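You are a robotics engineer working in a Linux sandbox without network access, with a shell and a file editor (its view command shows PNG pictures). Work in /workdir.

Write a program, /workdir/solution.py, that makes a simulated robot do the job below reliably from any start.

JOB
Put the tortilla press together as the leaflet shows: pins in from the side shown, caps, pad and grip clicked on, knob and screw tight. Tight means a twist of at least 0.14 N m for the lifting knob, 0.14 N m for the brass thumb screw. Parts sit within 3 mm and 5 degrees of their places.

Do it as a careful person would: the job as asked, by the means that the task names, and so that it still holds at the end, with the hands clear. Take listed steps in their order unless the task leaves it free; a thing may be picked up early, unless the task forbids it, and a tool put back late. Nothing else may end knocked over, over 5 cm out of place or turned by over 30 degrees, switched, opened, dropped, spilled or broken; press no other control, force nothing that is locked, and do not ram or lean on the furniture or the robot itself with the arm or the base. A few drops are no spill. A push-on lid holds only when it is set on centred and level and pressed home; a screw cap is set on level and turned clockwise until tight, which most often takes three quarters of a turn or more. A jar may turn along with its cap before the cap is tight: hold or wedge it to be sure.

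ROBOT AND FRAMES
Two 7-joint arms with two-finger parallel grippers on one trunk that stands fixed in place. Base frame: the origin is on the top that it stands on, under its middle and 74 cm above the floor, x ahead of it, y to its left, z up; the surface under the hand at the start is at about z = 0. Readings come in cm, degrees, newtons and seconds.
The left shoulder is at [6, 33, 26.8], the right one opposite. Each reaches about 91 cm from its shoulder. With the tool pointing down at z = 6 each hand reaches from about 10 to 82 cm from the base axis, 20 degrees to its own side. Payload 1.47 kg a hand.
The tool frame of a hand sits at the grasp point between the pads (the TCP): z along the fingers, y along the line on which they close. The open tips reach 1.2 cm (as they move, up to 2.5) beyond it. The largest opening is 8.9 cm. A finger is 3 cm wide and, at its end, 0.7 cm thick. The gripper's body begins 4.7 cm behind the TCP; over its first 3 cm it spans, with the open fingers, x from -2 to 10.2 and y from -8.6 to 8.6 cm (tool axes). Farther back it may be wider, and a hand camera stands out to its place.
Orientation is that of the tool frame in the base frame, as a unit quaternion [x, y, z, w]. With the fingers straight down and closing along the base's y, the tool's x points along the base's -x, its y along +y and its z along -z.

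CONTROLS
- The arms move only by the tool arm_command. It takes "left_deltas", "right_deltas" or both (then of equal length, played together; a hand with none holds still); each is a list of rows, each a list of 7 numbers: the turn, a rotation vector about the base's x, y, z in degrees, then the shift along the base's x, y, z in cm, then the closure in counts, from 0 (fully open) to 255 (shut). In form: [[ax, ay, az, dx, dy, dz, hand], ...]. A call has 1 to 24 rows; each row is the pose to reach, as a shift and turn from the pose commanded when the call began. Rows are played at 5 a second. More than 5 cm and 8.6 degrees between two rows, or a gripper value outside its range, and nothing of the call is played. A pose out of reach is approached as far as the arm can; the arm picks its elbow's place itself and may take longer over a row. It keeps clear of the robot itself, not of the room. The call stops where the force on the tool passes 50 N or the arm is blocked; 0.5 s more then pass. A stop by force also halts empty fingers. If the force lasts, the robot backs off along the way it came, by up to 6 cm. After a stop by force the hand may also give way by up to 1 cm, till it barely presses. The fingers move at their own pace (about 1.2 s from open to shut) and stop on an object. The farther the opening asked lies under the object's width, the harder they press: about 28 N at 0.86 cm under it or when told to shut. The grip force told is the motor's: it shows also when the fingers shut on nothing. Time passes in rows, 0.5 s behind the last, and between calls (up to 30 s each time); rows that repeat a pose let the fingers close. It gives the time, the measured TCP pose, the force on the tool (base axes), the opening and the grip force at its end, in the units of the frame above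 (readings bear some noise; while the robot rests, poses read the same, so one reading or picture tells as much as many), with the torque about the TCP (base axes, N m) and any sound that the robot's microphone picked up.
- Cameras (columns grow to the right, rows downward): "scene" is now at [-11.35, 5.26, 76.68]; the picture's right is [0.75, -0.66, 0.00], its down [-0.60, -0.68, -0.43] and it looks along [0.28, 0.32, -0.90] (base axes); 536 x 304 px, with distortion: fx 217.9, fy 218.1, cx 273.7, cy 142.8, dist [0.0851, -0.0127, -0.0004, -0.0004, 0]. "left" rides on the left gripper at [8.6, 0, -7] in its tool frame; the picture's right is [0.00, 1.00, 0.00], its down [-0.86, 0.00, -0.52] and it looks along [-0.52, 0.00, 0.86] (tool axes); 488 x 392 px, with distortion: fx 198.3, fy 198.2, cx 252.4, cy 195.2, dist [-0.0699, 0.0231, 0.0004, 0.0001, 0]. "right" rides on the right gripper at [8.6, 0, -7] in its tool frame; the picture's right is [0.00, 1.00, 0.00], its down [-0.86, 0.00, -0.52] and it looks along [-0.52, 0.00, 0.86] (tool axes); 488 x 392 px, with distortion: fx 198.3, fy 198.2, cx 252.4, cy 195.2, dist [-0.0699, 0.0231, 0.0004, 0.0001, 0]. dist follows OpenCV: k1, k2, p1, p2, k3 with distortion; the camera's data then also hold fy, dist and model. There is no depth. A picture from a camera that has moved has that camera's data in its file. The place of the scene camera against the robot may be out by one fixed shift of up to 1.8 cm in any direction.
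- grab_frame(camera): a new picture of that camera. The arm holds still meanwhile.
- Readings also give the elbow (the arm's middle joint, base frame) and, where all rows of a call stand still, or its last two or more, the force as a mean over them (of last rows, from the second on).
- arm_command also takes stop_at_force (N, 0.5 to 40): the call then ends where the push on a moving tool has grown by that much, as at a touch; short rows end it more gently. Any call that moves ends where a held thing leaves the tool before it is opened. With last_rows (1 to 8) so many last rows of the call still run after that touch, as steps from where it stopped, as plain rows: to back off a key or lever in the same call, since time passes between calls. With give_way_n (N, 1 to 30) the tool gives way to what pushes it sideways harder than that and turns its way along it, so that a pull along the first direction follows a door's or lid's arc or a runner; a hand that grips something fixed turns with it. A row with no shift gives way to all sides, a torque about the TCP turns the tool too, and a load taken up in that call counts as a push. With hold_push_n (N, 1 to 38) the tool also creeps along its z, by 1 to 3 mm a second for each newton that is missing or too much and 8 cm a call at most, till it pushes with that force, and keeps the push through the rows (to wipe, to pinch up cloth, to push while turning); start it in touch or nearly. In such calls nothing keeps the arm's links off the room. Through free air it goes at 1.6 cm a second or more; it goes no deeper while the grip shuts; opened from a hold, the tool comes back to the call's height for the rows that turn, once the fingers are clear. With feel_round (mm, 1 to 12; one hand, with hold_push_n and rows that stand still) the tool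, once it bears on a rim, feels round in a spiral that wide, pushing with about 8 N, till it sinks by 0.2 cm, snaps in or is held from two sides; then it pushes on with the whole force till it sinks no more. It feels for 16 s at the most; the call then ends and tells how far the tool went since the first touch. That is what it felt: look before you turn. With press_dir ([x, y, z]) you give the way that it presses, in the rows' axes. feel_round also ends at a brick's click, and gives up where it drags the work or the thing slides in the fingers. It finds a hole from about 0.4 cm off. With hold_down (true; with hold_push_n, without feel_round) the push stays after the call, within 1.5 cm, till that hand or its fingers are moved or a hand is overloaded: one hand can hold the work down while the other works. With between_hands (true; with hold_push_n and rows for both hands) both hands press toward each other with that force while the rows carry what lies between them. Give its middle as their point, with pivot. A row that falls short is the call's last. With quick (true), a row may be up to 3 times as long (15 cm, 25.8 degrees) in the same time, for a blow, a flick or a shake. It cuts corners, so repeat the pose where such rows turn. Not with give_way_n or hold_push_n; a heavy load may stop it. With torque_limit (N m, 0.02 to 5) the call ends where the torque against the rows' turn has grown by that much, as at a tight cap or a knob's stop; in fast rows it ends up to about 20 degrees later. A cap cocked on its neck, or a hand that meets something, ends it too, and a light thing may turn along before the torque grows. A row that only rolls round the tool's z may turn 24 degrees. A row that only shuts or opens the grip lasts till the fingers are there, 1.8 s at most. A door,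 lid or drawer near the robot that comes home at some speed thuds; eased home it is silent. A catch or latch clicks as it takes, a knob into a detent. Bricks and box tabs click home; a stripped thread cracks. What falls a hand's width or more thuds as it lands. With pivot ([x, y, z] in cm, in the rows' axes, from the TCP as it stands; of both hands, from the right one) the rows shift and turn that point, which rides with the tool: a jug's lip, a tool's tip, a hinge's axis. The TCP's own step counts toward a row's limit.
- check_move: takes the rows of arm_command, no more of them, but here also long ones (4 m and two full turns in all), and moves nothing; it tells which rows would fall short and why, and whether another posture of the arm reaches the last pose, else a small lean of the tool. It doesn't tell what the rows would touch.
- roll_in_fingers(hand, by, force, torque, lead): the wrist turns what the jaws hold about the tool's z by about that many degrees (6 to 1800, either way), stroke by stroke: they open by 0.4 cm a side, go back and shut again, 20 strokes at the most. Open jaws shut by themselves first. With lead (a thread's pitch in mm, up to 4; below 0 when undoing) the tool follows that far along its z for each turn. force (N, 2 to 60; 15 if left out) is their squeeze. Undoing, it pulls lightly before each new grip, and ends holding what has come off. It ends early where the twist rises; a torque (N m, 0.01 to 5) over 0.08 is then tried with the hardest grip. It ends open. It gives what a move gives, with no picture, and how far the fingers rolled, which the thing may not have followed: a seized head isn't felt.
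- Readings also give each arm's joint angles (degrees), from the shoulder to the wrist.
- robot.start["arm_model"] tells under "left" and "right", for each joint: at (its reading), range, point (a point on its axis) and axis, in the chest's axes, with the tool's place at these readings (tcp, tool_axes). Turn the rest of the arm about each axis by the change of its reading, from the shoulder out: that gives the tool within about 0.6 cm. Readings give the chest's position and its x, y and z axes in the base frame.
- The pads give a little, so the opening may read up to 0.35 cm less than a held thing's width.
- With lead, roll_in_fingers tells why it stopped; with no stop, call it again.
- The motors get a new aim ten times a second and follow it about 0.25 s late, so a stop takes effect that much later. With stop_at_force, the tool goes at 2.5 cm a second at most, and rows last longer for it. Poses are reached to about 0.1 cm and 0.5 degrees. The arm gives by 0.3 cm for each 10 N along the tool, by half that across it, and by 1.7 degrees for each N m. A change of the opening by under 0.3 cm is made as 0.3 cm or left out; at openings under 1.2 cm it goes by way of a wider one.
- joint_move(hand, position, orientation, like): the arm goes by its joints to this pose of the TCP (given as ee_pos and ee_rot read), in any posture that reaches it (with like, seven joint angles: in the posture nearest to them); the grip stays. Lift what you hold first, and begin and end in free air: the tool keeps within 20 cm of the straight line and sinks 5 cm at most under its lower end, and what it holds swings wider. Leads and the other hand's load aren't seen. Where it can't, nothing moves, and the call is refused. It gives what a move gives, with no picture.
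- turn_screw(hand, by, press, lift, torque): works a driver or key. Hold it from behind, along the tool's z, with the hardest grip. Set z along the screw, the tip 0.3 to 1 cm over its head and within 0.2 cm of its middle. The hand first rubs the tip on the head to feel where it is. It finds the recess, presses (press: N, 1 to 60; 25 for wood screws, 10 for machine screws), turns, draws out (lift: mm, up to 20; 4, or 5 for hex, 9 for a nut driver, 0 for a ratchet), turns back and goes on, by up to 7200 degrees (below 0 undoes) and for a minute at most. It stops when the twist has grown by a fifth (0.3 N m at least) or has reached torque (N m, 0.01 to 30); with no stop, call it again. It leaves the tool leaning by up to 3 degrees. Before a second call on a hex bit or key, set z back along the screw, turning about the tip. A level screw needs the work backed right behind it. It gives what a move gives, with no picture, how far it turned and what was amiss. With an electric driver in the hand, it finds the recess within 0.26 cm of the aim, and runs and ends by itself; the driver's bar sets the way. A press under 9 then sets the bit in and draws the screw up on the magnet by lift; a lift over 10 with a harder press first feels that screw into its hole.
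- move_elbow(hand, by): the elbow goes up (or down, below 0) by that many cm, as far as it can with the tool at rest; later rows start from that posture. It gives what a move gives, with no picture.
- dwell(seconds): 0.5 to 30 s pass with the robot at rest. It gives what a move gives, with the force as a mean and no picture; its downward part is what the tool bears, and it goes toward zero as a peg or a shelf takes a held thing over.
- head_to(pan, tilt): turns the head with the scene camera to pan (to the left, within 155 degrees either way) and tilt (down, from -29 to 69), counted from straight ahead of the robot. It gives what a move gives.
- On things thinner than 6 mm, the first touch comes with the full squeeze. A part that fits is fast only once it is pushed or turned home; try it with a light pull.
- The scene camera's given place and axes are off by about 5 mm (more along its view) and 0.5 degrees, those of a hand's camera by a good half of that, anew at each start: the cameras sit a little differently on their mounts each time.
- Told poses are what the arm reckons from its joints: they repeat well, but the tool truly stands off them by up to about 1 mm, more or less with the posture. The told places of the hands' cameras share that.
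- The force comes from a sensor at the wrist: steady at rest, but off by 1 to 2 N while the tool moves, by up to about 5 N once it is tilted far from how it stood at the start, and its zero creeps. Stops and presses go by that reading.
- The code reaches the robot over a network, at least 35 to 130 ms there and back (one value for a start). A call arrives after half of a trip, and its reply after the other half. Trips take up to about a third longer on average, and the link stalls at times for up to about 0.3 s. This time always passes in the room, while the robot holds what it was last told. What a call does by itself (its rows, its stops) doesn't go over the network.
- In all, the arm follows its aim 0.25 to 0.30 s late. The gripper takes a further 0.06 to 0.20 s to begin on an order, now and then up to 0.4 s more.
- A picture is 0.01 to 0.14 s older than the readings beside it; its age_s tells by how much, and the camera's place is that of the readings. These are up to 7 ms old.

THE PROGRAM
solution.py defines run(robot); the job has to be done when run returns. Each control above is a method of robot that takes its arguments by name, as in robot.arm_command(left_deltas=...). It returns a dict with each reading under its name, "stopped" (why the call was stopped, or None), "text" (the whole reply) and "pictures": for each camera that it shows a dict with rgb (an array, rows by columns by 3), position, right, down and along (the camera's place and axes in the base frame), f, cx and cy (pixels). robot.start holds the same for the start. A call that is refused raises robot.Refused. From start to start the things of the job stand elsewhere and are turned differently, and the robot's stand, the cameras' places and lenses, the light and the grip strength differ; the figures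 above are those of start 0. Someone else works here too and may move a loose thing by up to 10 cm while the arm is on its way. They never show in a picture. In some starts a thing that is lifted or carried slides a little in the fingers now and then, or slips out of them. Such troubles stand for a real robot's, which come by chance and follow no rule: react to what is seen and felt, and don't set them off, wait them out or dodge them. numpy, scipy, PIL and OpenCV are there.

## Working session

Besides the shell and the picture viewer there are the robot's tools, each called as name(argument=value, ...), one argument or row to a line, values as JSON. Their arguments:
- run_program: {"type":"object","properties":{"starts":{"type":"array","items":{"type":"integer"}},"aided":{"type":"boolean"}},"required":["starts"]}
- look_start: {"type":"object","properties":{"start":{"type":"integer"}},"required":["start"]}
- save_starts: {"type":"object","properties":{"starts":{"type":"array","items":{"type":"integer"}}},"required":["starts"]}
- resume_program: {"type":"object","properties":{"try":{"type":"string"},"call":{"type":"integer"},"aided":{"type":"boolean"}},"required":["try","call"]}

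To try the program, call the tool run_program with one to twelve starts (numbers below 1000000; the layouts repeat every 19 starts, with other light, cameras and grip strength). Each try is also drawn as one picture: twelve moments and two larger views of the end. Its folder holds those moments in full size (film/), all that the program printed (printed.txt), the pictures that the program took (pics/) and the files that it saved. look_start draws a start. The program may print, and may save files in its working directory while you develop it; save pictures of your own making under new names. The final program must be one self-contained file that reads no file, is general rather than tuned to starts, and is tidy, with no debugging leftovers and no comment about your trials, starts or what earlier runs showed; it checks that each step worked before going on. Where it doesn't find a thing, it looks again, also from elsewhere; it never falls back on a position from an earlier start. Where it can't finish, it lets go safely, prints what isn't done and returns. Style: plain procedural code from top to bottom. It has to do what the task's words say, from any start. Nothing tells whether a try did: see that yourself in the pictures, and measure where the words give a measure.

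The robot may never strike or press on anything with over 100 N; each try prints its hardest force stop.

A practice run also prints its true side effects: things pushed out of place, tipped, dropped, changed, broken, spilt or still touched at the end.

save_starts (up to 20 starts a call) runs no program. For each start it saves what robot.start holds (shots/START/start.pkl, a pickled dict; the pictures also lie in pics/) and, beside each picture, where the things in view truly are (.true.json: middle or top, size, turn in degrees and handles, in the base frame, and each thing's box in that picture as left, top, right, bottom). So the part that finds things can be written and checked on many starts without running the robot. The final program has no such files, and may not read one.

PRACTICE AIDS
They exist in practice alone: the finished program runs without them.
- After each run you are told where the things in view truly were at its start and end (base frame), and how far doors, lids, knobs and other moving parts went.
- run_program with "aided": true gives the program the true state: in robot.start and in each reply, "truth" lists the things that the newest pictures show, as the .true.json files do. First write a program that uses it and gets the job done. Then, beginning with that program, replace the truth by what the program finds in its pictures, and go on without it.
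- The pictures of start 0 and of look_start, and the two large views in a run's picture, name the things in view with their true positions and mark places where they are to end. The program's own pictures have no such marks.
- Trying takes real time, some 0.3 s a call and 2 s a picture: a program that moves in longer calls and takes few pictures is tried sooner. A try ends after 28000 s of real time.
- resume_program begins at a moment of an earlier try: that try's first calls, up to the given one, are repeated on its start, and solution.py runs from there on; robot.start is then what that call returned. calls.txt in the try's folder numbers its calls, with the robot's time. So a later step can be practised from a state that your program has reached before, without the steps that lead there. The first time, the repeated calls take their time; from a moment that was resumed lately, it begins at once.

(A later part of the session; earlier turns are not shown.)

```bash
cd /workdir && cat src/d_fit.py src/e_fit.py src/f_arms.py
```

```text
# ---------------------------------------------------------------- cameras

MOUNT = {}   # each hand camera's frame in its tool's axes


def make_view(picture, camera, tool_frame, opening, robot_parts, loads):
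    told = Rotation.from_matrix(np.column_stack([picture["right"], picture["down"], picture["along"]])).as_matrix()
    MOUNT.setdefault(camera, inverse(tool_frame) @ frame(picture["position"], told))
    return {"camera": camera, "tool": tool_frame, "gap": opening, "hand": (finger_shapes(opening), tool_frame),
            "rgb": picture["rgb"], "soft": cv2.GaussianBlur(picture["rgb"].astype(np.float32), (0, 0), 0.7),
            "focal": np.array([picture["f"], picture.get("fy", picture["f"])]),
            "centre": np.array([picture["cx"], picture["cy"]]),
            "dist": np.array(picture.get("dist", np.zeros(5)), float), "robot": robot_parts, "loads": loads}


def eye_of(view):
    return view["tool"] @ MOUNT[view["camera"]]


def pixels(view, local):
    """Where points that are given in the camera's axes show in its picture."""
    k1, k2, p1, p2, k3 = view["dist"]
    depth = np.maximum(local[..., 2], 0.05)
    x, y = np.clip(local[..., 0] / depth, -2, 2), np.clip(local[..., 1] / depth, -2, 2)
    r = x * x + y * y
    radial = 1 + r * (k1 + r * (k2 + r * k3))
    bent = np.stack([x * radial + 2 * p1 * x * y + p2 * (r + 2 * x * x),
                     y * radial + 2 * p2 * x * y + p1 * (r + 2 * y * y)], axis=-1)
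    return view["centre"] + view["focal"] * bent


def project(view, points):
    return pixels(view, at(inverse(eye_of(view)), points))


def sample(image, uv):
    uv = np.asarray(uv, np.float32)
    rows = uv.reshape(-1, uv.shape[-2], 2)
    values = cv2.remap(image, rows, None, cv2.INTER_LINEAR, borderMode=cv2.BORDER_REPLICATE)
    return values.reshape(uv.shape[:-1] + image.shape[2:])


def in_picture(view, uv, margin=3):
    height, width = view["rgb"].shape[:2]
    return (uv[..., 0] > margin) & (uv[..., 0] < width - 1 - margin) & (uv[..., 1] > margin) & (uv[..., 1] < height - 1 - margin)


def edge_offsets(view, uv, normals, reach):
    """Offset along each normal to the likeliest colour edge within reach (pixels), and that edge's strength."""
    steps = np.arange(-reach - 1.5, reach + 1.51, 0.5)
    across = uv[:, None] + steps[:, None] * normals[:, None]
    along = (normals[:, ::-1] * [1, -1])[:, None]
    profile = sum(sample(view["soft"], across + k * along) for k in (-1.0, 0.0, 1.0)) / 3
    level = (profile[:, 2:] + profile[:, :-2]).mean(axis=2) / 2
    slope = np.linalg.norm(profile[:, 2:] - profile[:, :-2], axis=2) / np.sqrt(level + 25) * 10
    before, middle, after = slope[:, :-2], slope[:, 1:-1], slope[:, 2:]
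    where = steps[2:-2] + 0.25 * (after - before) / np.maximum(2 * middle - before - after, 1e-6)
    worth = np.minimum(middle, 30) * np.exp(-1.5 * (where / (reach + 0.5)) ** 2) * ((middle >= before) & (middle > after))
    rows, best = np.arange(len(uv)), worth.argmax(axis=1)
    found = worth[rows, best] > 0
    return np.where(found, where[rows, best], 0.0), np.where(found, middle[rows, best], 0.0)


# ---------------------------------------------------------------- fitting shapes to pictures

# How freely a fit may shift (cm) and turn (radians) a part, along and about the axes of its pivot.
ON_FLOOR = np.array([1.0, 1.0, 0.03, 0.003, 0.003, 0.2])
ANYHOW = np.array([1.0, 1.0, 0.6, 0.2, 0.2, 0.2])
AS_TAKEN = np.array([0.1, 0.03, 0.005, 0.001, 0.001, 0.005])
SLID = np.array([0.05, 0.03, 0.3, 0.001, 0.004, 0.005])
IN_PLACE = np.array([0.4, 0.4, 0.08, 0.003, 0.003, 0.015])
ON_AXIS = np.array([0.08, 0.08, 0.4, 0.02, 0.02, 0.001])
HINGED = np.array([0.12, 0.12, 0.06, 0.005, 0.005, 0.03])
# How far (pixels) the rounds of a fit look for edges.
WIDE, NARROW = (8, 6, 4, 3, 2, 1.5), (4, 3, 2, 1.5)
# Fresh starts for a fit that may have caught the wrong edges.
NEARBY = [flat(*start) for start in ((0, 0, 0), (0.7, 0, 0), (-0.7, 0, 0), (0, 0.7, 0), (0, -0.7, 0), (0, 0, 4), (0, 0, -4))]


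def seen_edges(view, part, T, others=()):
    """The edge points of a part at T that a view shows: in the part's axes, in pixels, and their normals there."""
    eye = eye_of(view)
    local = inverse(eye) @ T
    origin = at(inverse(T), eye[:3, 3])
    points, along = edges_from(part, origin)
    keep = in_picture(view, pixels(view, at(local, points))) & (at(local, points)[:, 2] > 2)
    points, along = points[keep], along[keep]
    for other, place in [(part, T), view["hand"], *others]:
        keep = ~hidden_by(other, at(inverse(place), eye[:3, 3]), at(inverse(place) @ T, points))
        points, along = points[keep], along[keep]
    uv = pixels(view, at(local, points))
    direction = pixels(view, at(local, points + 0.01 * along)) - uv
    return points, uv, unit(direction)[:, ::-1] * [1, -1]


def slopes(view, local, points, uv, normals):
    """How the points move along their normals for each small shift and turn of their frame."""
    moved = [pixels(view, at(local @ nudge(step), points)) for step in np.eye(6) * 1e-4]
    return np.column_stack([np.sum((m - uv) * normals, axis=1) for m in moved]) / 1e-4


def edge_weights(offsets, strengths, reach):
    return np.clip((strengths - 2.5) / 10, 0, 1) / (1 + (offsets / (0.3 * reach)) ** 2)


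def fit(part, T, views, freedom, pivot, reaches, others=(), held=False):
    """Moves a part's frame till its edges lie on those of the pictures. Gives the frame and the share that do.

    For a held part, the frame and the pivot are given in the tool's axes."""
    total, share = np.zeros(6), 0.0
    for reach in reaches:
        H, g, met = np.diag(1 / freedom ** 2), -total / freedom ** 2, []
        for view in views:
            carrier = view["tool"] if held else np.eye(4)
            points, uv, normals = seen_edges(view, part, carrier @ T, [*others, *([] if held else view["loads"])])
            if len(points) < 6:
                continue
            offsets, strengths = edge_offsets(view, uv, normals, reach)
            J = slopes(view, inverse(eye_of(view)) @ carrier @ pivot, at(inverse(pivot) @ T, points), uv, normals)
            weights = edge_weights(offsets, strengths, reach) * 0.5
            H, g = H + J.T @ (J * weights[:, None]), g + J.T @ (weights * offsets)
            met.append((abs(offsets) < 1.1) & (strengths > 4))
        if not met:
            return T, 0.0
        step = np.linalg.solve(H, g)
        T, total, share = pivot @ nudge(step) @ inverse(pivot) @ T, total + step, float(np.concatenate(met).mean())
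    return T, share


def finger_edges(opening):
    """Points and directions of those edges of the fingers that stand out against the room."""
    tip, y, edges = tip_reach(opening) - 0.208, opening / 2 + 0.018, []
    ends = [((-1.2, y, tip + 0.096), (1.2, y, tip + 0.096)), ((-1.514, y, tip - 3.3), (-1.514, y, tip - 0.4)),
            ((1.5, y + 0.3, tip), (1.5, y + 0.6, tip)), ((1.5, y + 0.679, tip - 1.3), (1.5, y + 0.679, tip - 0.2))]
    if opening < 6:
        ends += [((1.2, y + 1.182, tip - 3.0), (1.2, y + 1.182, tip - 2.1)),
                 ((1.2, y + 0.95, tip - 1.461), (1.2, y + 1.1, tip - 1.461))]
    for mirror in ([1, 1, 1], [1, -1, 1]):
        edges += [line(np.multiply(a, mirror), np.multiply(b, mirror)) for a, b in ends]
    return joined(edges)


def fit_mount(views):
    """How a camera truly sits on its hand, from the hand's own fingers. Gives its frame and the share of edges met."""
    told = MOUNT[views[0]["camera"]]
    spread, best = np.array([0.25, 0.25, 0.3, 0.004, 0.004, 0.004]), (told, 0.0)
    for start in [np.zeros(3), *(0.3 * np.eye(3)), *(-0.3 * np.eye(3))]:
        error = np.r_[start, 0, 0, 0]
        for reach in (*WIDE, 1.5):
            H, g, met = np.diag(1 / spread ** 2), -error / spread ** 2, []
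            for view in views:
                local, edges = inverse(told @ nudge(error)), finger_edges(view["gap"])
                points = at(local, edges["points"])
                uv = pixels(view, points)
                normals = unit(pixels(view, at(local, edges["points"] + 0.01 * edges["along"])) - uv)[:, ::-1] * [1, -1]
                offsets, strengths = edge_offsets(view, uv, normals, reach)
                J, weights = -slopes(view, np.eye(4), points, uv, normals), 2 * edge_weights(offsets, strengths, reach)
                H, g = H + J.T @ (J * weights[:, None]), g + J.T @ (weights * offsets)
                met.append(np.exp(-(offsets / 0.7) ** 2) * (strengths > 4))
            error = error + np.linalg.solve(H, g)
        best = max(best, (told @ nudge(error), np.concatenate(met).mean()), key=lambda result: result[1])
    return best


# ---------------------------------------------------------------- the arms' geometry

HANDS = ("left", "right")
OTHER = {"left": "right", "right": "left"}
SHOULDER = {"left": np.array([6.0, 33.0, 26.8]), "right": np.array([6.0, -33.0, 26.8])}
LINKS = np.array([[0, 0, 0], [0, 0, 0], [0, 0, 29.3], [5.25, 0, 0], [-7.75, 0, 34.25], [0, 0, 0], [-7.6, 0, 9.7]])
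JOINT_LOW = np.array([-171, -112, -171, 1, -171, -91, -171.0])
JOINT_HIGH = np.array([171, 114, 171, 178.5, 171, 174, 171.0])


def chain(hand, joints):
    """For rows of joint angles: the tool's frames, and the place and axis of each joint."""
    side = -1.0 if hand == "left" else 1.0
    R, p, places, axes = np.tile(np.eye(3), (len(joints), 1, 1)), SHOULDER[hand], [], []
    for i, angles in enumerate(np.radians(joints).T):
        p, axis = p + R @ LINKS[i], Y if i % 2 else Z * side
        places.append(p)
        axes.append(R @ axis)
        R = R @ Rotation.from_rotvec(np.outer(angles, axis)).as_matrix()
    tools = np.tile(np.eye(4), (len(joints), 1, 1))
    tools[:, :3, :3], tools[:, :3, 3] = R * [-1, -1, 1], p + R[:, :, 2] * 15.0
    return tools, np.stack(places, axis=1), np.stack(axes, axis=1)


def postures(hand, tools):
    """Joint angles, with the elbow up, for each of some tool frames; and which of the frames they reach."""
    side = -1.0 if hand == "left" else 1.0
    wrist = tools[:, :3, 3] - tools[:, :3, 2] * 24.7 - SHOULDER[hand]
    q = np.tile([0, -10, 0, 120, 0, 70, 0.0], (len(tools), 1))
    q[:, 0] = side * np.degrees(np.arctan2(wrist[:, 1], wrist[:, 0]))
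    rest = chain(hand, q)[0][:, :3, :3].transpose(0, 2, 1) @ tools[:, :3, :3]
    q[:, 6] = side * np.degrees(np.arctan2(rest[:, 1, 0] - rest[:, 0, 1], rest[:, 0, 0] + rest[:, 1, 1]))
    for count in range(32):
        reached, places, axes = chain(hand, q)
        turns = Rotation.from_matrix(tools[:, :3, :3] @ reached[:, :3, :3].transpose(0, 2, 1)).as_rotvec()
        error = np.c_[tools[:, :3, 3] - reached[:, :3, 3], 20 * turns]
        J = np.concatenate([np.cross(axes, reached[:, None, :3, 3] - places), 20 * axes], axis=2)
        if count > 20:
            J *= ((q > JOINT_LOW) & (q < JOINT_HIGH))[:, :, None]
        solver = J @ np.linalg.inv(J.transpose(0, 2, 1) @ J + 0.3 * np.eye(6))
        step = np.degrees(solver @ error[:, :, None])
        if count < 18:
            step += (np.eye(7) - solver @ J.transpose(0, 2, 1)) @ (q * [0, 0, -0.5, 0, -0.1, 0, 0])[:, :, None]
        q = q + step[:, :, 0] / np.maximum(1, abs(step).max(axis=1) / 20)
        q[:, 6] = wrap(q[:, 6])
        q = np.clip(q, JOINT_LOW, JOINT_HIGH)
    return q, np.linalg.norm(error, axis=1) < 0.05


def pointing_down(position, yaw, lean=0.0):
    """The tool pointing down with its camera towards yaw, its tip swung away from that side by lean."""
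    return frame(position, turn(Z, yaw) @ turn(Y, lean) @ np.diag([1.0, -1.0, -1.0]))


def robot_shapes(joints, viewer):
    """The trunk and the arms, roughly, as they may show in the picture of one hand's camera."""
    part = [upright(0, 0, 0, 8, 5.8), rod((0, 0, 8), (-3, 0, 25), 4.5), rod((-3, 0, 25), (-6, 0, 45), 4.5)]
    for hand in HANDS:
        tools, places, _ = chain(hand, np.array([joints[hand]], float))
        foot, links = SHOULDER[hand] * [1, 1, 0], places[0]
        bones = [(foot, links[1], 5.6), (links[1], links[2], 8), (links[3], links[4], 6.5)]
        if hand != viewer:
            bones.append((links[5], tools[0, :3, 3], 11))
        part.append(upright(foot[0], foot[1], 0, 1.5, 6.8))
        part += [rod(a + (b - a) * k / 4, a + (b - a) * (k + 1) / 4, r) for a, b, r in bones for k in range(4)]
    return part
```

```bash
cd /workdir && cat src/g_find.py src/h_room.py
```

```text
# ---------------------------------------------------------------- finding parts by their colours

CELL = 0.25
CORNER = np.array([-15.0, -60.0])
GRID = np.stack(np.meshgrid(np.arange(380), np.arange(680), indexing="ij"), axis=-1) * CELL + CORNER
WOOD = {}


def cells(points):
    """Row and column indices of points in the maps of the table."""
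    index = np.rint((np.asarray(points)[..., :2] - CORNER) / CELL).astype(np.int32)
    return np.clip(index[..., 0], 0, GRID.shape[0] - 1), np.clip(index[..., 1], 0, GRID.shape[1] - 1)


def fill_hull(image, uv, value):
    hull = cv2.convexHull(np.rint(uv * 8).astype(np.int32))
    cv2.fillConvexPoly(image, hull, float(value), shift=3)


def covered(view, part, T):
    """The pixels that a shape covers."""
    mask, local = np.zeros(view["rgb"].shape[:2], np.uint8), inverse(eye_of(view)) @ T
    for piece in part:
        if "corners" in piece and at(local, piece["corners"])[:, 2].min() > 1.5:
            fill_hull(mask, pixels(view, at(local, piece["corners"])), 1)
    return mask


def grown(mask, by):
    return cv2.dilate(mask, cv2.getStructuringElement(cv2.MORPH_ELLIPSE, (2 * by + 1, 2 * by + 1)))


def ramp(values, start, end):
    return np.clip((values - start) / (end - start), 0, 1)


def colours(view):
    """How much each pixel looks like each sort of surface, judged against the table's wood; and which show the room."""
    if "colours" not in view:
        own = [covered(view, part, T) for part, T in (view["hand"], (view["robot"], np.eye(4)), *view["loads"])]
        room = 1 - grown(np.max(own, axis=0), 3)
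        red, green, blue = np.log(view["soft"] + 6).transpose(2, 0, 1)
        tones = np.stack([green, red - green, green - blue], axis=-1)
        wood = WOOD.get(view["camera"], np.array([4.8, 0.2, 0.35]))
        for tolerance in ([0.7, 0.1, 0.12], [0.3, 0.05, 0.06]):
            alike = (abs(tones - wood) < tolerance).all(axis=-1) & (room > 0)
            if alike.mean() > 0.04:
                bright = tones[alike][tones[alike][:, 0] > np.percentile(tones[alike][:, 0], 90) - 0.35]
                wood = np.median(bright, axis=0)
        WOOD.setdefault(view["camera"], wood)
        light, warm, yellow = (tones - wood).transpose(2, 0, 1)
        grey = ramp(warm, -0.05, -0.12) * ramp(yellow, -0.12, -0.21) * ramp(yellow, -0.62, -0.5)
        glint = ramp(view["soft"][..., 0], 225, 245) * ramp(yellow, -0.1, 0.05) * ramp(light, 0.4, 0.55)
        view["colours"] = {
            "room": room.astype(np.float32), "light": light,
            "white": grey * ramp(light, -0.25, 0.1), "metal": grey * ramp(light, -0.7, -0.4), "dark": grey * ramp(light, -0.15, -0.45),
            "gold": np.maximum(ramp(yellow, 0.15, 0.35) * ramp(abs(warm), 0.2, 0.13), glint),
            "blue": ramp(yellow, -0.48, -0.62), "red": ramp(warm - yellow, 0.3, 0.45) * ramp(yellow, -0.05, -0.12),
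            "wood": ramp(abs(warm), 0.12, 0.07) * ramp(abs(yellow), 0.2, 0.12) * ramp(light, -0.6, -0.35),
            "brown": ramp(abs(warm - 0.05), 0.14, 0.09) * ramp(abs(yellow + 0.09), 0.16, 0.1) * ramp(light, -0.15, -0.35)}
    return view["colours"]


def shows(view, point):
    local = at(inverse(eye_of(view)), [point])
    uv = pixels(view, local)
    return bool(local[0, 2] > 2 and in_picture(view, uv, 8)[0] and sample(colours(view)["room"], uv[None])[0, 0] > 0.5)


def from_above(views, sorts, height):
    """Maps of some sorts of surface on a level plane, and of where any view shows that plane."""
    sums = np.zeros(GRID.shape[:2] + (len(sorts) + 1,), np.float32)
    plane = np.dstack([GRID, np.full(GRID.shape[:2], height)])
    for view in views:
        local = at(inverse(eye_of(view)), plane)
        uv, tones = pixels(view, local), colours(view)
        steep = (eye_of(view)[2, 3] - height) / np.linalg.norm(local, axis=-1)
        weight = sample(tones["room"], uv) * in_picture(view, uv) * (local[..., 2] > 2) * steep ** 8
        sums += np.dstack([sample(tones[sort], uv) * weight for sort in sorts] + [weight])
    seen = sums[..., -1] > 1e-3
    return [sums[..., i] / np.maximum(sums[..., -1], 1e-3) * seen for i in range(len(sorts))], seen.astype(np.float32)


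def likely_places(name, views, allowed, count):
    """The middles and yaws at which the outline of a part fits its colour best, seen from above."""
    kind = kind_of(name)
    small = kind in ("cap", "pad", "knob", "screw")
    discs = [disc for disc in ("liner", "plate") if BEARER.get(disc) == name]
    sorts = {COLOUR[member] for member in [kind] + discs}
    pieces = shape_of(name) + [piece for disc in discs for piece in placed(SHAPES[disc], SEATS[disc][1])]
    (wood, brown, *own), seen = from_above(views, ("wood", "brown", *sorts), 0.8 if kind in ("liner", "plate", "board") else 1.6)
    own, half = np.minimum(sum(own), 1), int((np.ptp(CORNERS[kind], axis=0).max() * 0.65 + 2.5) / CELL)
    best, best_yaw = np.full(own.shape, -9.0, np.float32), np.zeros(own.shape)
    for yaw in [0] if small else range(0, 360, 10):
        inside, T = np.zeros((2 * half + 1,) * 2, np.uint8), resting(name, (0, 0), yaw, RESTS.get(kind, (0,))[0])
        for piece in pieces:
            if "corners" in piece:
                fill_hull(inside, at(T, piece["corners"])[:, 1::-1] / CELL + half, 1)
        around = grown(inside, 6) - grown(inside, 2)
        if small:
            inside = 1 - grown(1 - inside, 1)
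        share = [cv2.filter2D(layer, -1, (mask / mask.sum()).astype(np.float32), borderType=cv2.BORDER_CONSTANT)
                 for layer, mask in ((own, inside), (seen, inside), (own, around), (np.minimum(wood + brown, 1), around), (seen, around))]
        score = share[0] / np.maximum(share[1], 0.7) + (0.5 * share[3] - share[2]) / np.maximum(share[4], 0.5)
        best, best_yaw = np.maximum(best, score), np.where(score > best, yaw, best_yaw)
    best[~allowed] = -9
    places = []
    for _ in range(count):
        peak = np.unravel_index(best.argmax(), best.shape)
        if best[peak] > 0.5:
            places.append((GRID[peak], best_yaw[peak], float(best[peak])))
        best[np.linalg.norm(GRID - GRID[peak], axis=-1) < (3 if small else 8)] = -9
    return places


def colour_match(name, T, views):
    """How much more of the part's colour lies inside its outline than around it."""
    inner, outer = [], []
    for view in views:
        tones, mask = colours(view), covered(view, PLAIN[kind_of(name)], T)
        free = tones["room"] > 0
        for part, place in borne_by(name, T):
            free &= covered(view, part, place) == 0
        own = tones[COLOUR[kind_of(name)]]
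        inner.append(own[free & (grown(1 - mask, 1) == 0)])
        outer.append(own[free & (grown(mask, 4) > grown(mask, 1))])
    inner, outer = np.concatenate(inner), np.concatenate(outer)
    return float(inner.mean() - outer.mean()) if min(len(inner), len(outer)) > 5 else 0.0


def ends_match(name, T, views):
    """Above zero where the part's open end shows a hole and its closed end none, below zero the other way round."""
    kind, votes = kind_of(name), []
    for view, outward in itertools.product(views, (-1, 1)) if kind in FACE else ():
        eye, centre = eye_of(view)[:3, 3], at(T, Z * CORNERS[kind][:, 2].max() * (outward > 0))
        facing, (up, across, _) = unit(eye - centre) @ T[:3, 2] * outward, axes_about(T[:3, 2], eye - centre).T
        spots = np.array([centre + up * rise + across * side for rise in (-0.12, 0, 0.12) for side in (-FACE[kind], FACE[kind], -0.1, 0.1)])
        uv, in_hand = project(view, spots), inverse(view["tool"])
        if facing > 0.2 and in_picture(view, uv).all() and not hidden_by(view["hand"][0], at(in_hand, eye), at(in_hand, spots)).any():
            light = sample(colours(view)["light"], uv[None]).reshape(3, 4)
            hole = ramp((light[:, :2].min(axis=1) - light[:, 2:].mean(axis=1)).max(), 0.12, 0.35)
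            votes.append(-outward * (hole - (1 - hole) * ramp(facing, 0.2, 0.8)))
    return float(np.clip(np.sum(votes), -1, 1))


def fit_thing(name, T, views, freedom=ON_FLOOR, pivot=None, reaches=WIDE, whole=True):
    """Fits a thing among its neighbours; if whole, together with the parts that are known to be fast on it."""
    riders = [other for other in family(name) if whole and other in DONE]
    part = shape_of(name) + [piece for other in riders for piece in placed(shape_of(other), inverse(WORLD[name]) @ WORLD[other])]
    pivot = frame(middle_of(name, T)) if pivot is None else pivot
    return fit(part, T, views, freedom, pivot, reaches, neighbours(name, T, riders))


def judged(name, T, views, freedom=ON_FLOOR, reaches=WIDE):
    """Fits a thing; gives a mark for the fit, at best about 2, and the frame."""
    T, share = fit_thing(name, T, views, freedom, reaches=reaches)
    return share + colour_match(name, T, views) + 0.2 * ends_match(name, T, views), T


def best_rest(name, point, floor, views):
    """Tries all the ways in which a round part can lie where the views show it at a point. Gives the best mark and frame."""
    kind, sight = kind_of(name), point - np.mean([eye_of(view)[:3, 3] for view in views], axis=0)
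    tries = []
    for tilt in RESTS[kind] + LEANS.get(kind, ()):
        for yaw in [0] if tilt in (0, 180) else range(0, 360, 30):
            T = resting(name, point, yaw, tilt, floor)
            bulk = at(T, BULK[kind])
            T = shifted(T, point + sight * (bulk[2] - point[2]) / sight[2] - bulk)
            T, share = fit(shape_of(name), T, views, ON_FLOOR, frame(at(T, BULK[kind])), (8, 5, 3))
            tries.append((share + colour_match(name, T, views) + (tilt in (0, 180)), tilt, T))
    found = []
    for _, tilt, T in sorted(tries, key=lambda tried: -tried[0])[:7]:
        if tilt in RESTS[kind]:
            found.append(judged(name, T, views, reaches=NARROW))
        mark, T = judged(name, T, views, ANYHOW)
        lowest = at(T, CORNERS[kind])[:, 2].min()
        if len(views) > 1 and lowest > -0.2 and (lowest > floor + 0.6 or abs(angle(T[:3, 2], Z) - rest_of(name, T)) > 9):
            found.append((mark - 0.2, T))
    return max(found, key=lambda tried: tried[0], default=(0.0, None))


def stripe_match(T, views):
    """How much whiter the front wall of a base is than its back wall."""
    whiteness = [0.0]
    for view in views:
        spots = project(view, at(T, [[(x, end * 11.15, 3.4) for x in np.linspace(-2, 2, 9)] for end in (-1, 1)]))
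        shown = in_picture(view, spots) * sample(colours(view)["room"], spots)
        grey = sample(colours(view)["metal"] * ramp(colours(view)["light"], -0.5, -0.2), spots)
        whiteness.append(float(np.mean((grey - 0.3) * shown, axis=1) @ [1, -1]))
    return max(whiteness, key=abs)


def search(name, views, allowed):
    """Looks for a part all over some views. Gives the best mark and frame."""
    kind, found = kind_of(name), [(0.0, None)]
    floors = heights({other: T for other, T in all_but(name).items() if other in ("base", "board", "liner", "plate")})
    for middle, yaw, score in likely_places(name, views, allowed, 3):
        near = [view for view in views if shows(view, (*middle, 1.0))]
        near = sorted(near, key=lambda view: np.linalg.norm(eye_of(view)[:2, 3] - middle))[:3]
        if not near:
            continue
        floor = 0.0 if kind in ("base", "board") else float(np.median(floors[np.linalg.norm(GRID - middle, axis=-1) < 1]))
        if kind in RESTS:
            tries = [best_rest(name, np.r_[middle, 1.6], floor, near)]
        elif kind in ("liner", "plate"):
            tries = [judged(name, resting(name, middle, yaw, 0, floor) @ flat(0, 0, turned), near) for turned in range(0, 360, 30)]
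        else:
            starts = NEARBY if family(name) and score > 0.9 else NEARBY[:1]
            yaws = [yaw, yaw + 180] + ([heading(WORLD[name][:3, 0])] if name in WORLD else [])
            tries = [judged(name, resting(name, middle, turned, 0, floor) @ start, near) for turned in yaws for start in starts]
        if kind in ("base", "board") and name in WORLD:
            tries = [(mark + 0.2 * T[:3, 0] @ WORLD[name][:3, 0], T) for mark, T in tries]
        elif kind == "base":
            tries = [(mark + 0.4 * stripe_match(T, near), T) for mark, T in tries]
        elif kind == "board":
            tries = [(mark + 0.2 * sum(colour_match(part, T @ CRADLES[part], near) for part in CRADLES), T) for mark, T in tries]
        found += [(mark + score - 1.3, T) for mark, T in tries]
    return max(found, key=lambda tried: tried[0])


# ---------------------------------------------------------------- what stands where

WORLD = {}    # the frame of each thing that has been found
BEARER = {}   # what a thing is cradled by or fitted to
DONE = set()  # the parts that are home and checked
ROOM = {"sheets": np.clip(1.65 * (GRID[..., 0] - 50), 0, 28), "strange": np.zeros(GRID.shape[:2], np.uint8)}


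def put(name, T):
    """Notes a thing's frame; what it bears goes along with it."""
    if name in ("base", "board"):
        T = flat(T[0, 3], T[1, 3], heading(T[:3, 0]))
    for other, bearer in BEARER.items():
        if bearer == name and name in WORLD:
            put(other, T @ inverse(WORLD[name]) @ WORLD[other])
    WORLD[name] = T


def seat_of(name):
    bearer, place = SEATS[name]
    return WORLD[bearer] @ place


def family(name):
    """The names of all that a thing bears."""
    return [member for other, bearer in BEARER.items() if bearer == name for member in [other] + family(other)]


def borne_by(name, T, but=()):
    """The shapes and frames of what a thing bears, were it at T."""
    return [(shape_of(other), T @ inverse(WORLD[name]) @ WORLD[other]) for other in family(name) if other not in but]


def neighbours(name, T, but=()):
    """The shapes and frames of what may hide a thing, were it at T."""
    return borne_by(name, T, but) + [(shape_of(other), place) for other, place in all_but(name, *family(name)).items()
                                     if np.linalg.norm(middle_of(other, place) - middle_of(name, T)) < 22]


def heights(things):
    """A map of how high some named frames' parts stand."""
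    top = np.zeros(GRID.shape[:2], np.float32)
    pieces = [at(T, piece["corners"]) for name, T in things.items() for piece in shape_of(name) if "corners" in piece]
    for corners in sorted(pieces, key=lambda corners: corners[:, 2].max()):
        fill_hull(top, (corners[:, :2] - CORNER)[:, ::-1] / CELL, corners[:, 2].max())
    return top


def all_but(*names):
    return {name: T for name, T in WORLD.items() if name not in names}


def footprint(things, margin):
    return grown((heights(things) > 0).astype(np.uint8), int(margin / CELL)) > 0


def map_room(views):
    """Maps the bare table, the things that are not the job's, and the leaflets that lean at the back."""
    (wood, grey), seen = from_above(views, ("wood", "metal"), 0.0)
    known = footprint(WORLD, 2.0)
    strange = cv2.morphologyEx(((wood < 0.3) & ~known).astype(np.uint8), cv2.MORPH_OPEN, np.ones((5, 5), np.uint8))
    depth, first = GRID[..., 0], int((47 - CORNER[0]) / CELL)
    paper = ((strange > 0) & (grey > 0.3)).astype(np.uint8)
    paper |= grown(paper, 6) & known & ~footprint(WORLD, 0.5)
    foot = 47 + CELL * ((paper > 0) | (seen == 0) | (depth > 70))[first:].argmax(axis=0)
    foot = cv2.erode(cv2.medianBlur(foot[None].astype(np.float32), 5), np.ones((1, 9), np.uint8))
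    sheets = np.where(depth > foot, np.minimum(1.65 * (depth - foot) + 1.0, 28), 0).astype(np.float32)
    bare = cv2.morphologyEx(((strange == 0) & (seen > 0) & (sheets == 0)).astype(np.uint8), cv2.MORPH_OPEN, np.ones((9, 9), np.uint8))
    patches = cv2.connectedComponents(bare, connectivity=4)[1]
    ROOM.update(sheets=sheets, strange=strange * (sheets == 0) * (seen > 0), bare=patches == np.bincount(patches[bare > 0]).argmax())


def obstacles(*without):
    """Maps of heights: exact, with a narrow margin and with a wide one; and a map of the strange things."""
    exact = np.maximum(heights(all_but(*without)), ROOM["sheets"])
    return exact, grown(exact, 1), grown(exact, 5), grown(ROOM["strange"].astype(np.float32), 1)


def box_points(x, y, z, spacing):
    """Points on the faces of a box, and of its mirror image in y."""
    sides = [np.linspace(a, b, int(np.ceil((b - a) / spacing)) + 1) for a, b in (x, y, z)]
    points = np.stack(np.meshgrid(*sides), axis=-1).reshape(-1, 3)
    points = points[((points == [x[0], y[0], z[0]]) | (points == [x[1], y[1], z[1]])).any(axis=1)]
    return np.unique(np.vstack([points, points * [1, -1, 1]]).round(3), axis=0)


def finger_points(opening):
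    tip, y = tip_reach(opening), opening / 2
    return np.vstack([box_points((-1.35, 1.35), (y + 0.15, y + 0.55), (tip - 0.7, tip), 0.7),
                      box_points((-1.35, 1.35), (y + 1.05, y + 1.05), (tip - 3.5, tip - 1.65), 1.0)])


def body_points(opening):
    return np.vstack([box_points((-0.8, 0.8), (opening / 2 + 1.5, opening / 2 + 2), (-3.0, -2.0), 2),
                      box_points((-0.8, 0.8), (4.0, 4.2 + opening / 2), (-6.0, -4.5), 2),
                      box_points((-2.2, 2.2), (-5, 5), (-4.7, -4.7), 2.5), box_points((-3.7, 3.7), (-5, 5), (-26, -11), 5),
                      box_points((7.2, 10.3), (-1.4, 1.4), (-9, -6), 3.1), box_points((-6, -6), (-1.8, 1.8), (-15, -9.6), 3)])


def spread(tools, points):
    return (points.astype(np.float32) @ tools[:, :3, :3].transpose(0, 2, 1).astype(np.float32)) + tools[:, None, :3, 3].astype(np.float32)


def headroom(points, top):
    """For each set of points, the least height over a map."""
    return (points[..., 2] - top[cells(points)]).min(axis=-1)


def room_from_robot(hand, points):
    """For each set of points, the least distance left to the trunk and to the arms' pedestals."""
    def away(centre):
        return np.linalg.norm(points[..., :2] - centre[:2], axis=-1)
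    height = points[..., 2]
    pedestal = np.where((height > 3.3) & (height < 9), 7.6, 6.5)
    own, other = (away(SHOULDER[arm] + 1.2 * X) for arm in (hand, OTHER[hand]))
    return np.min([away(np.zeros(2)) - 5.2, own - pedestal, other - np.where(height > 15, 11.0, pedestal)], axis=0).min(axis=-1)
```

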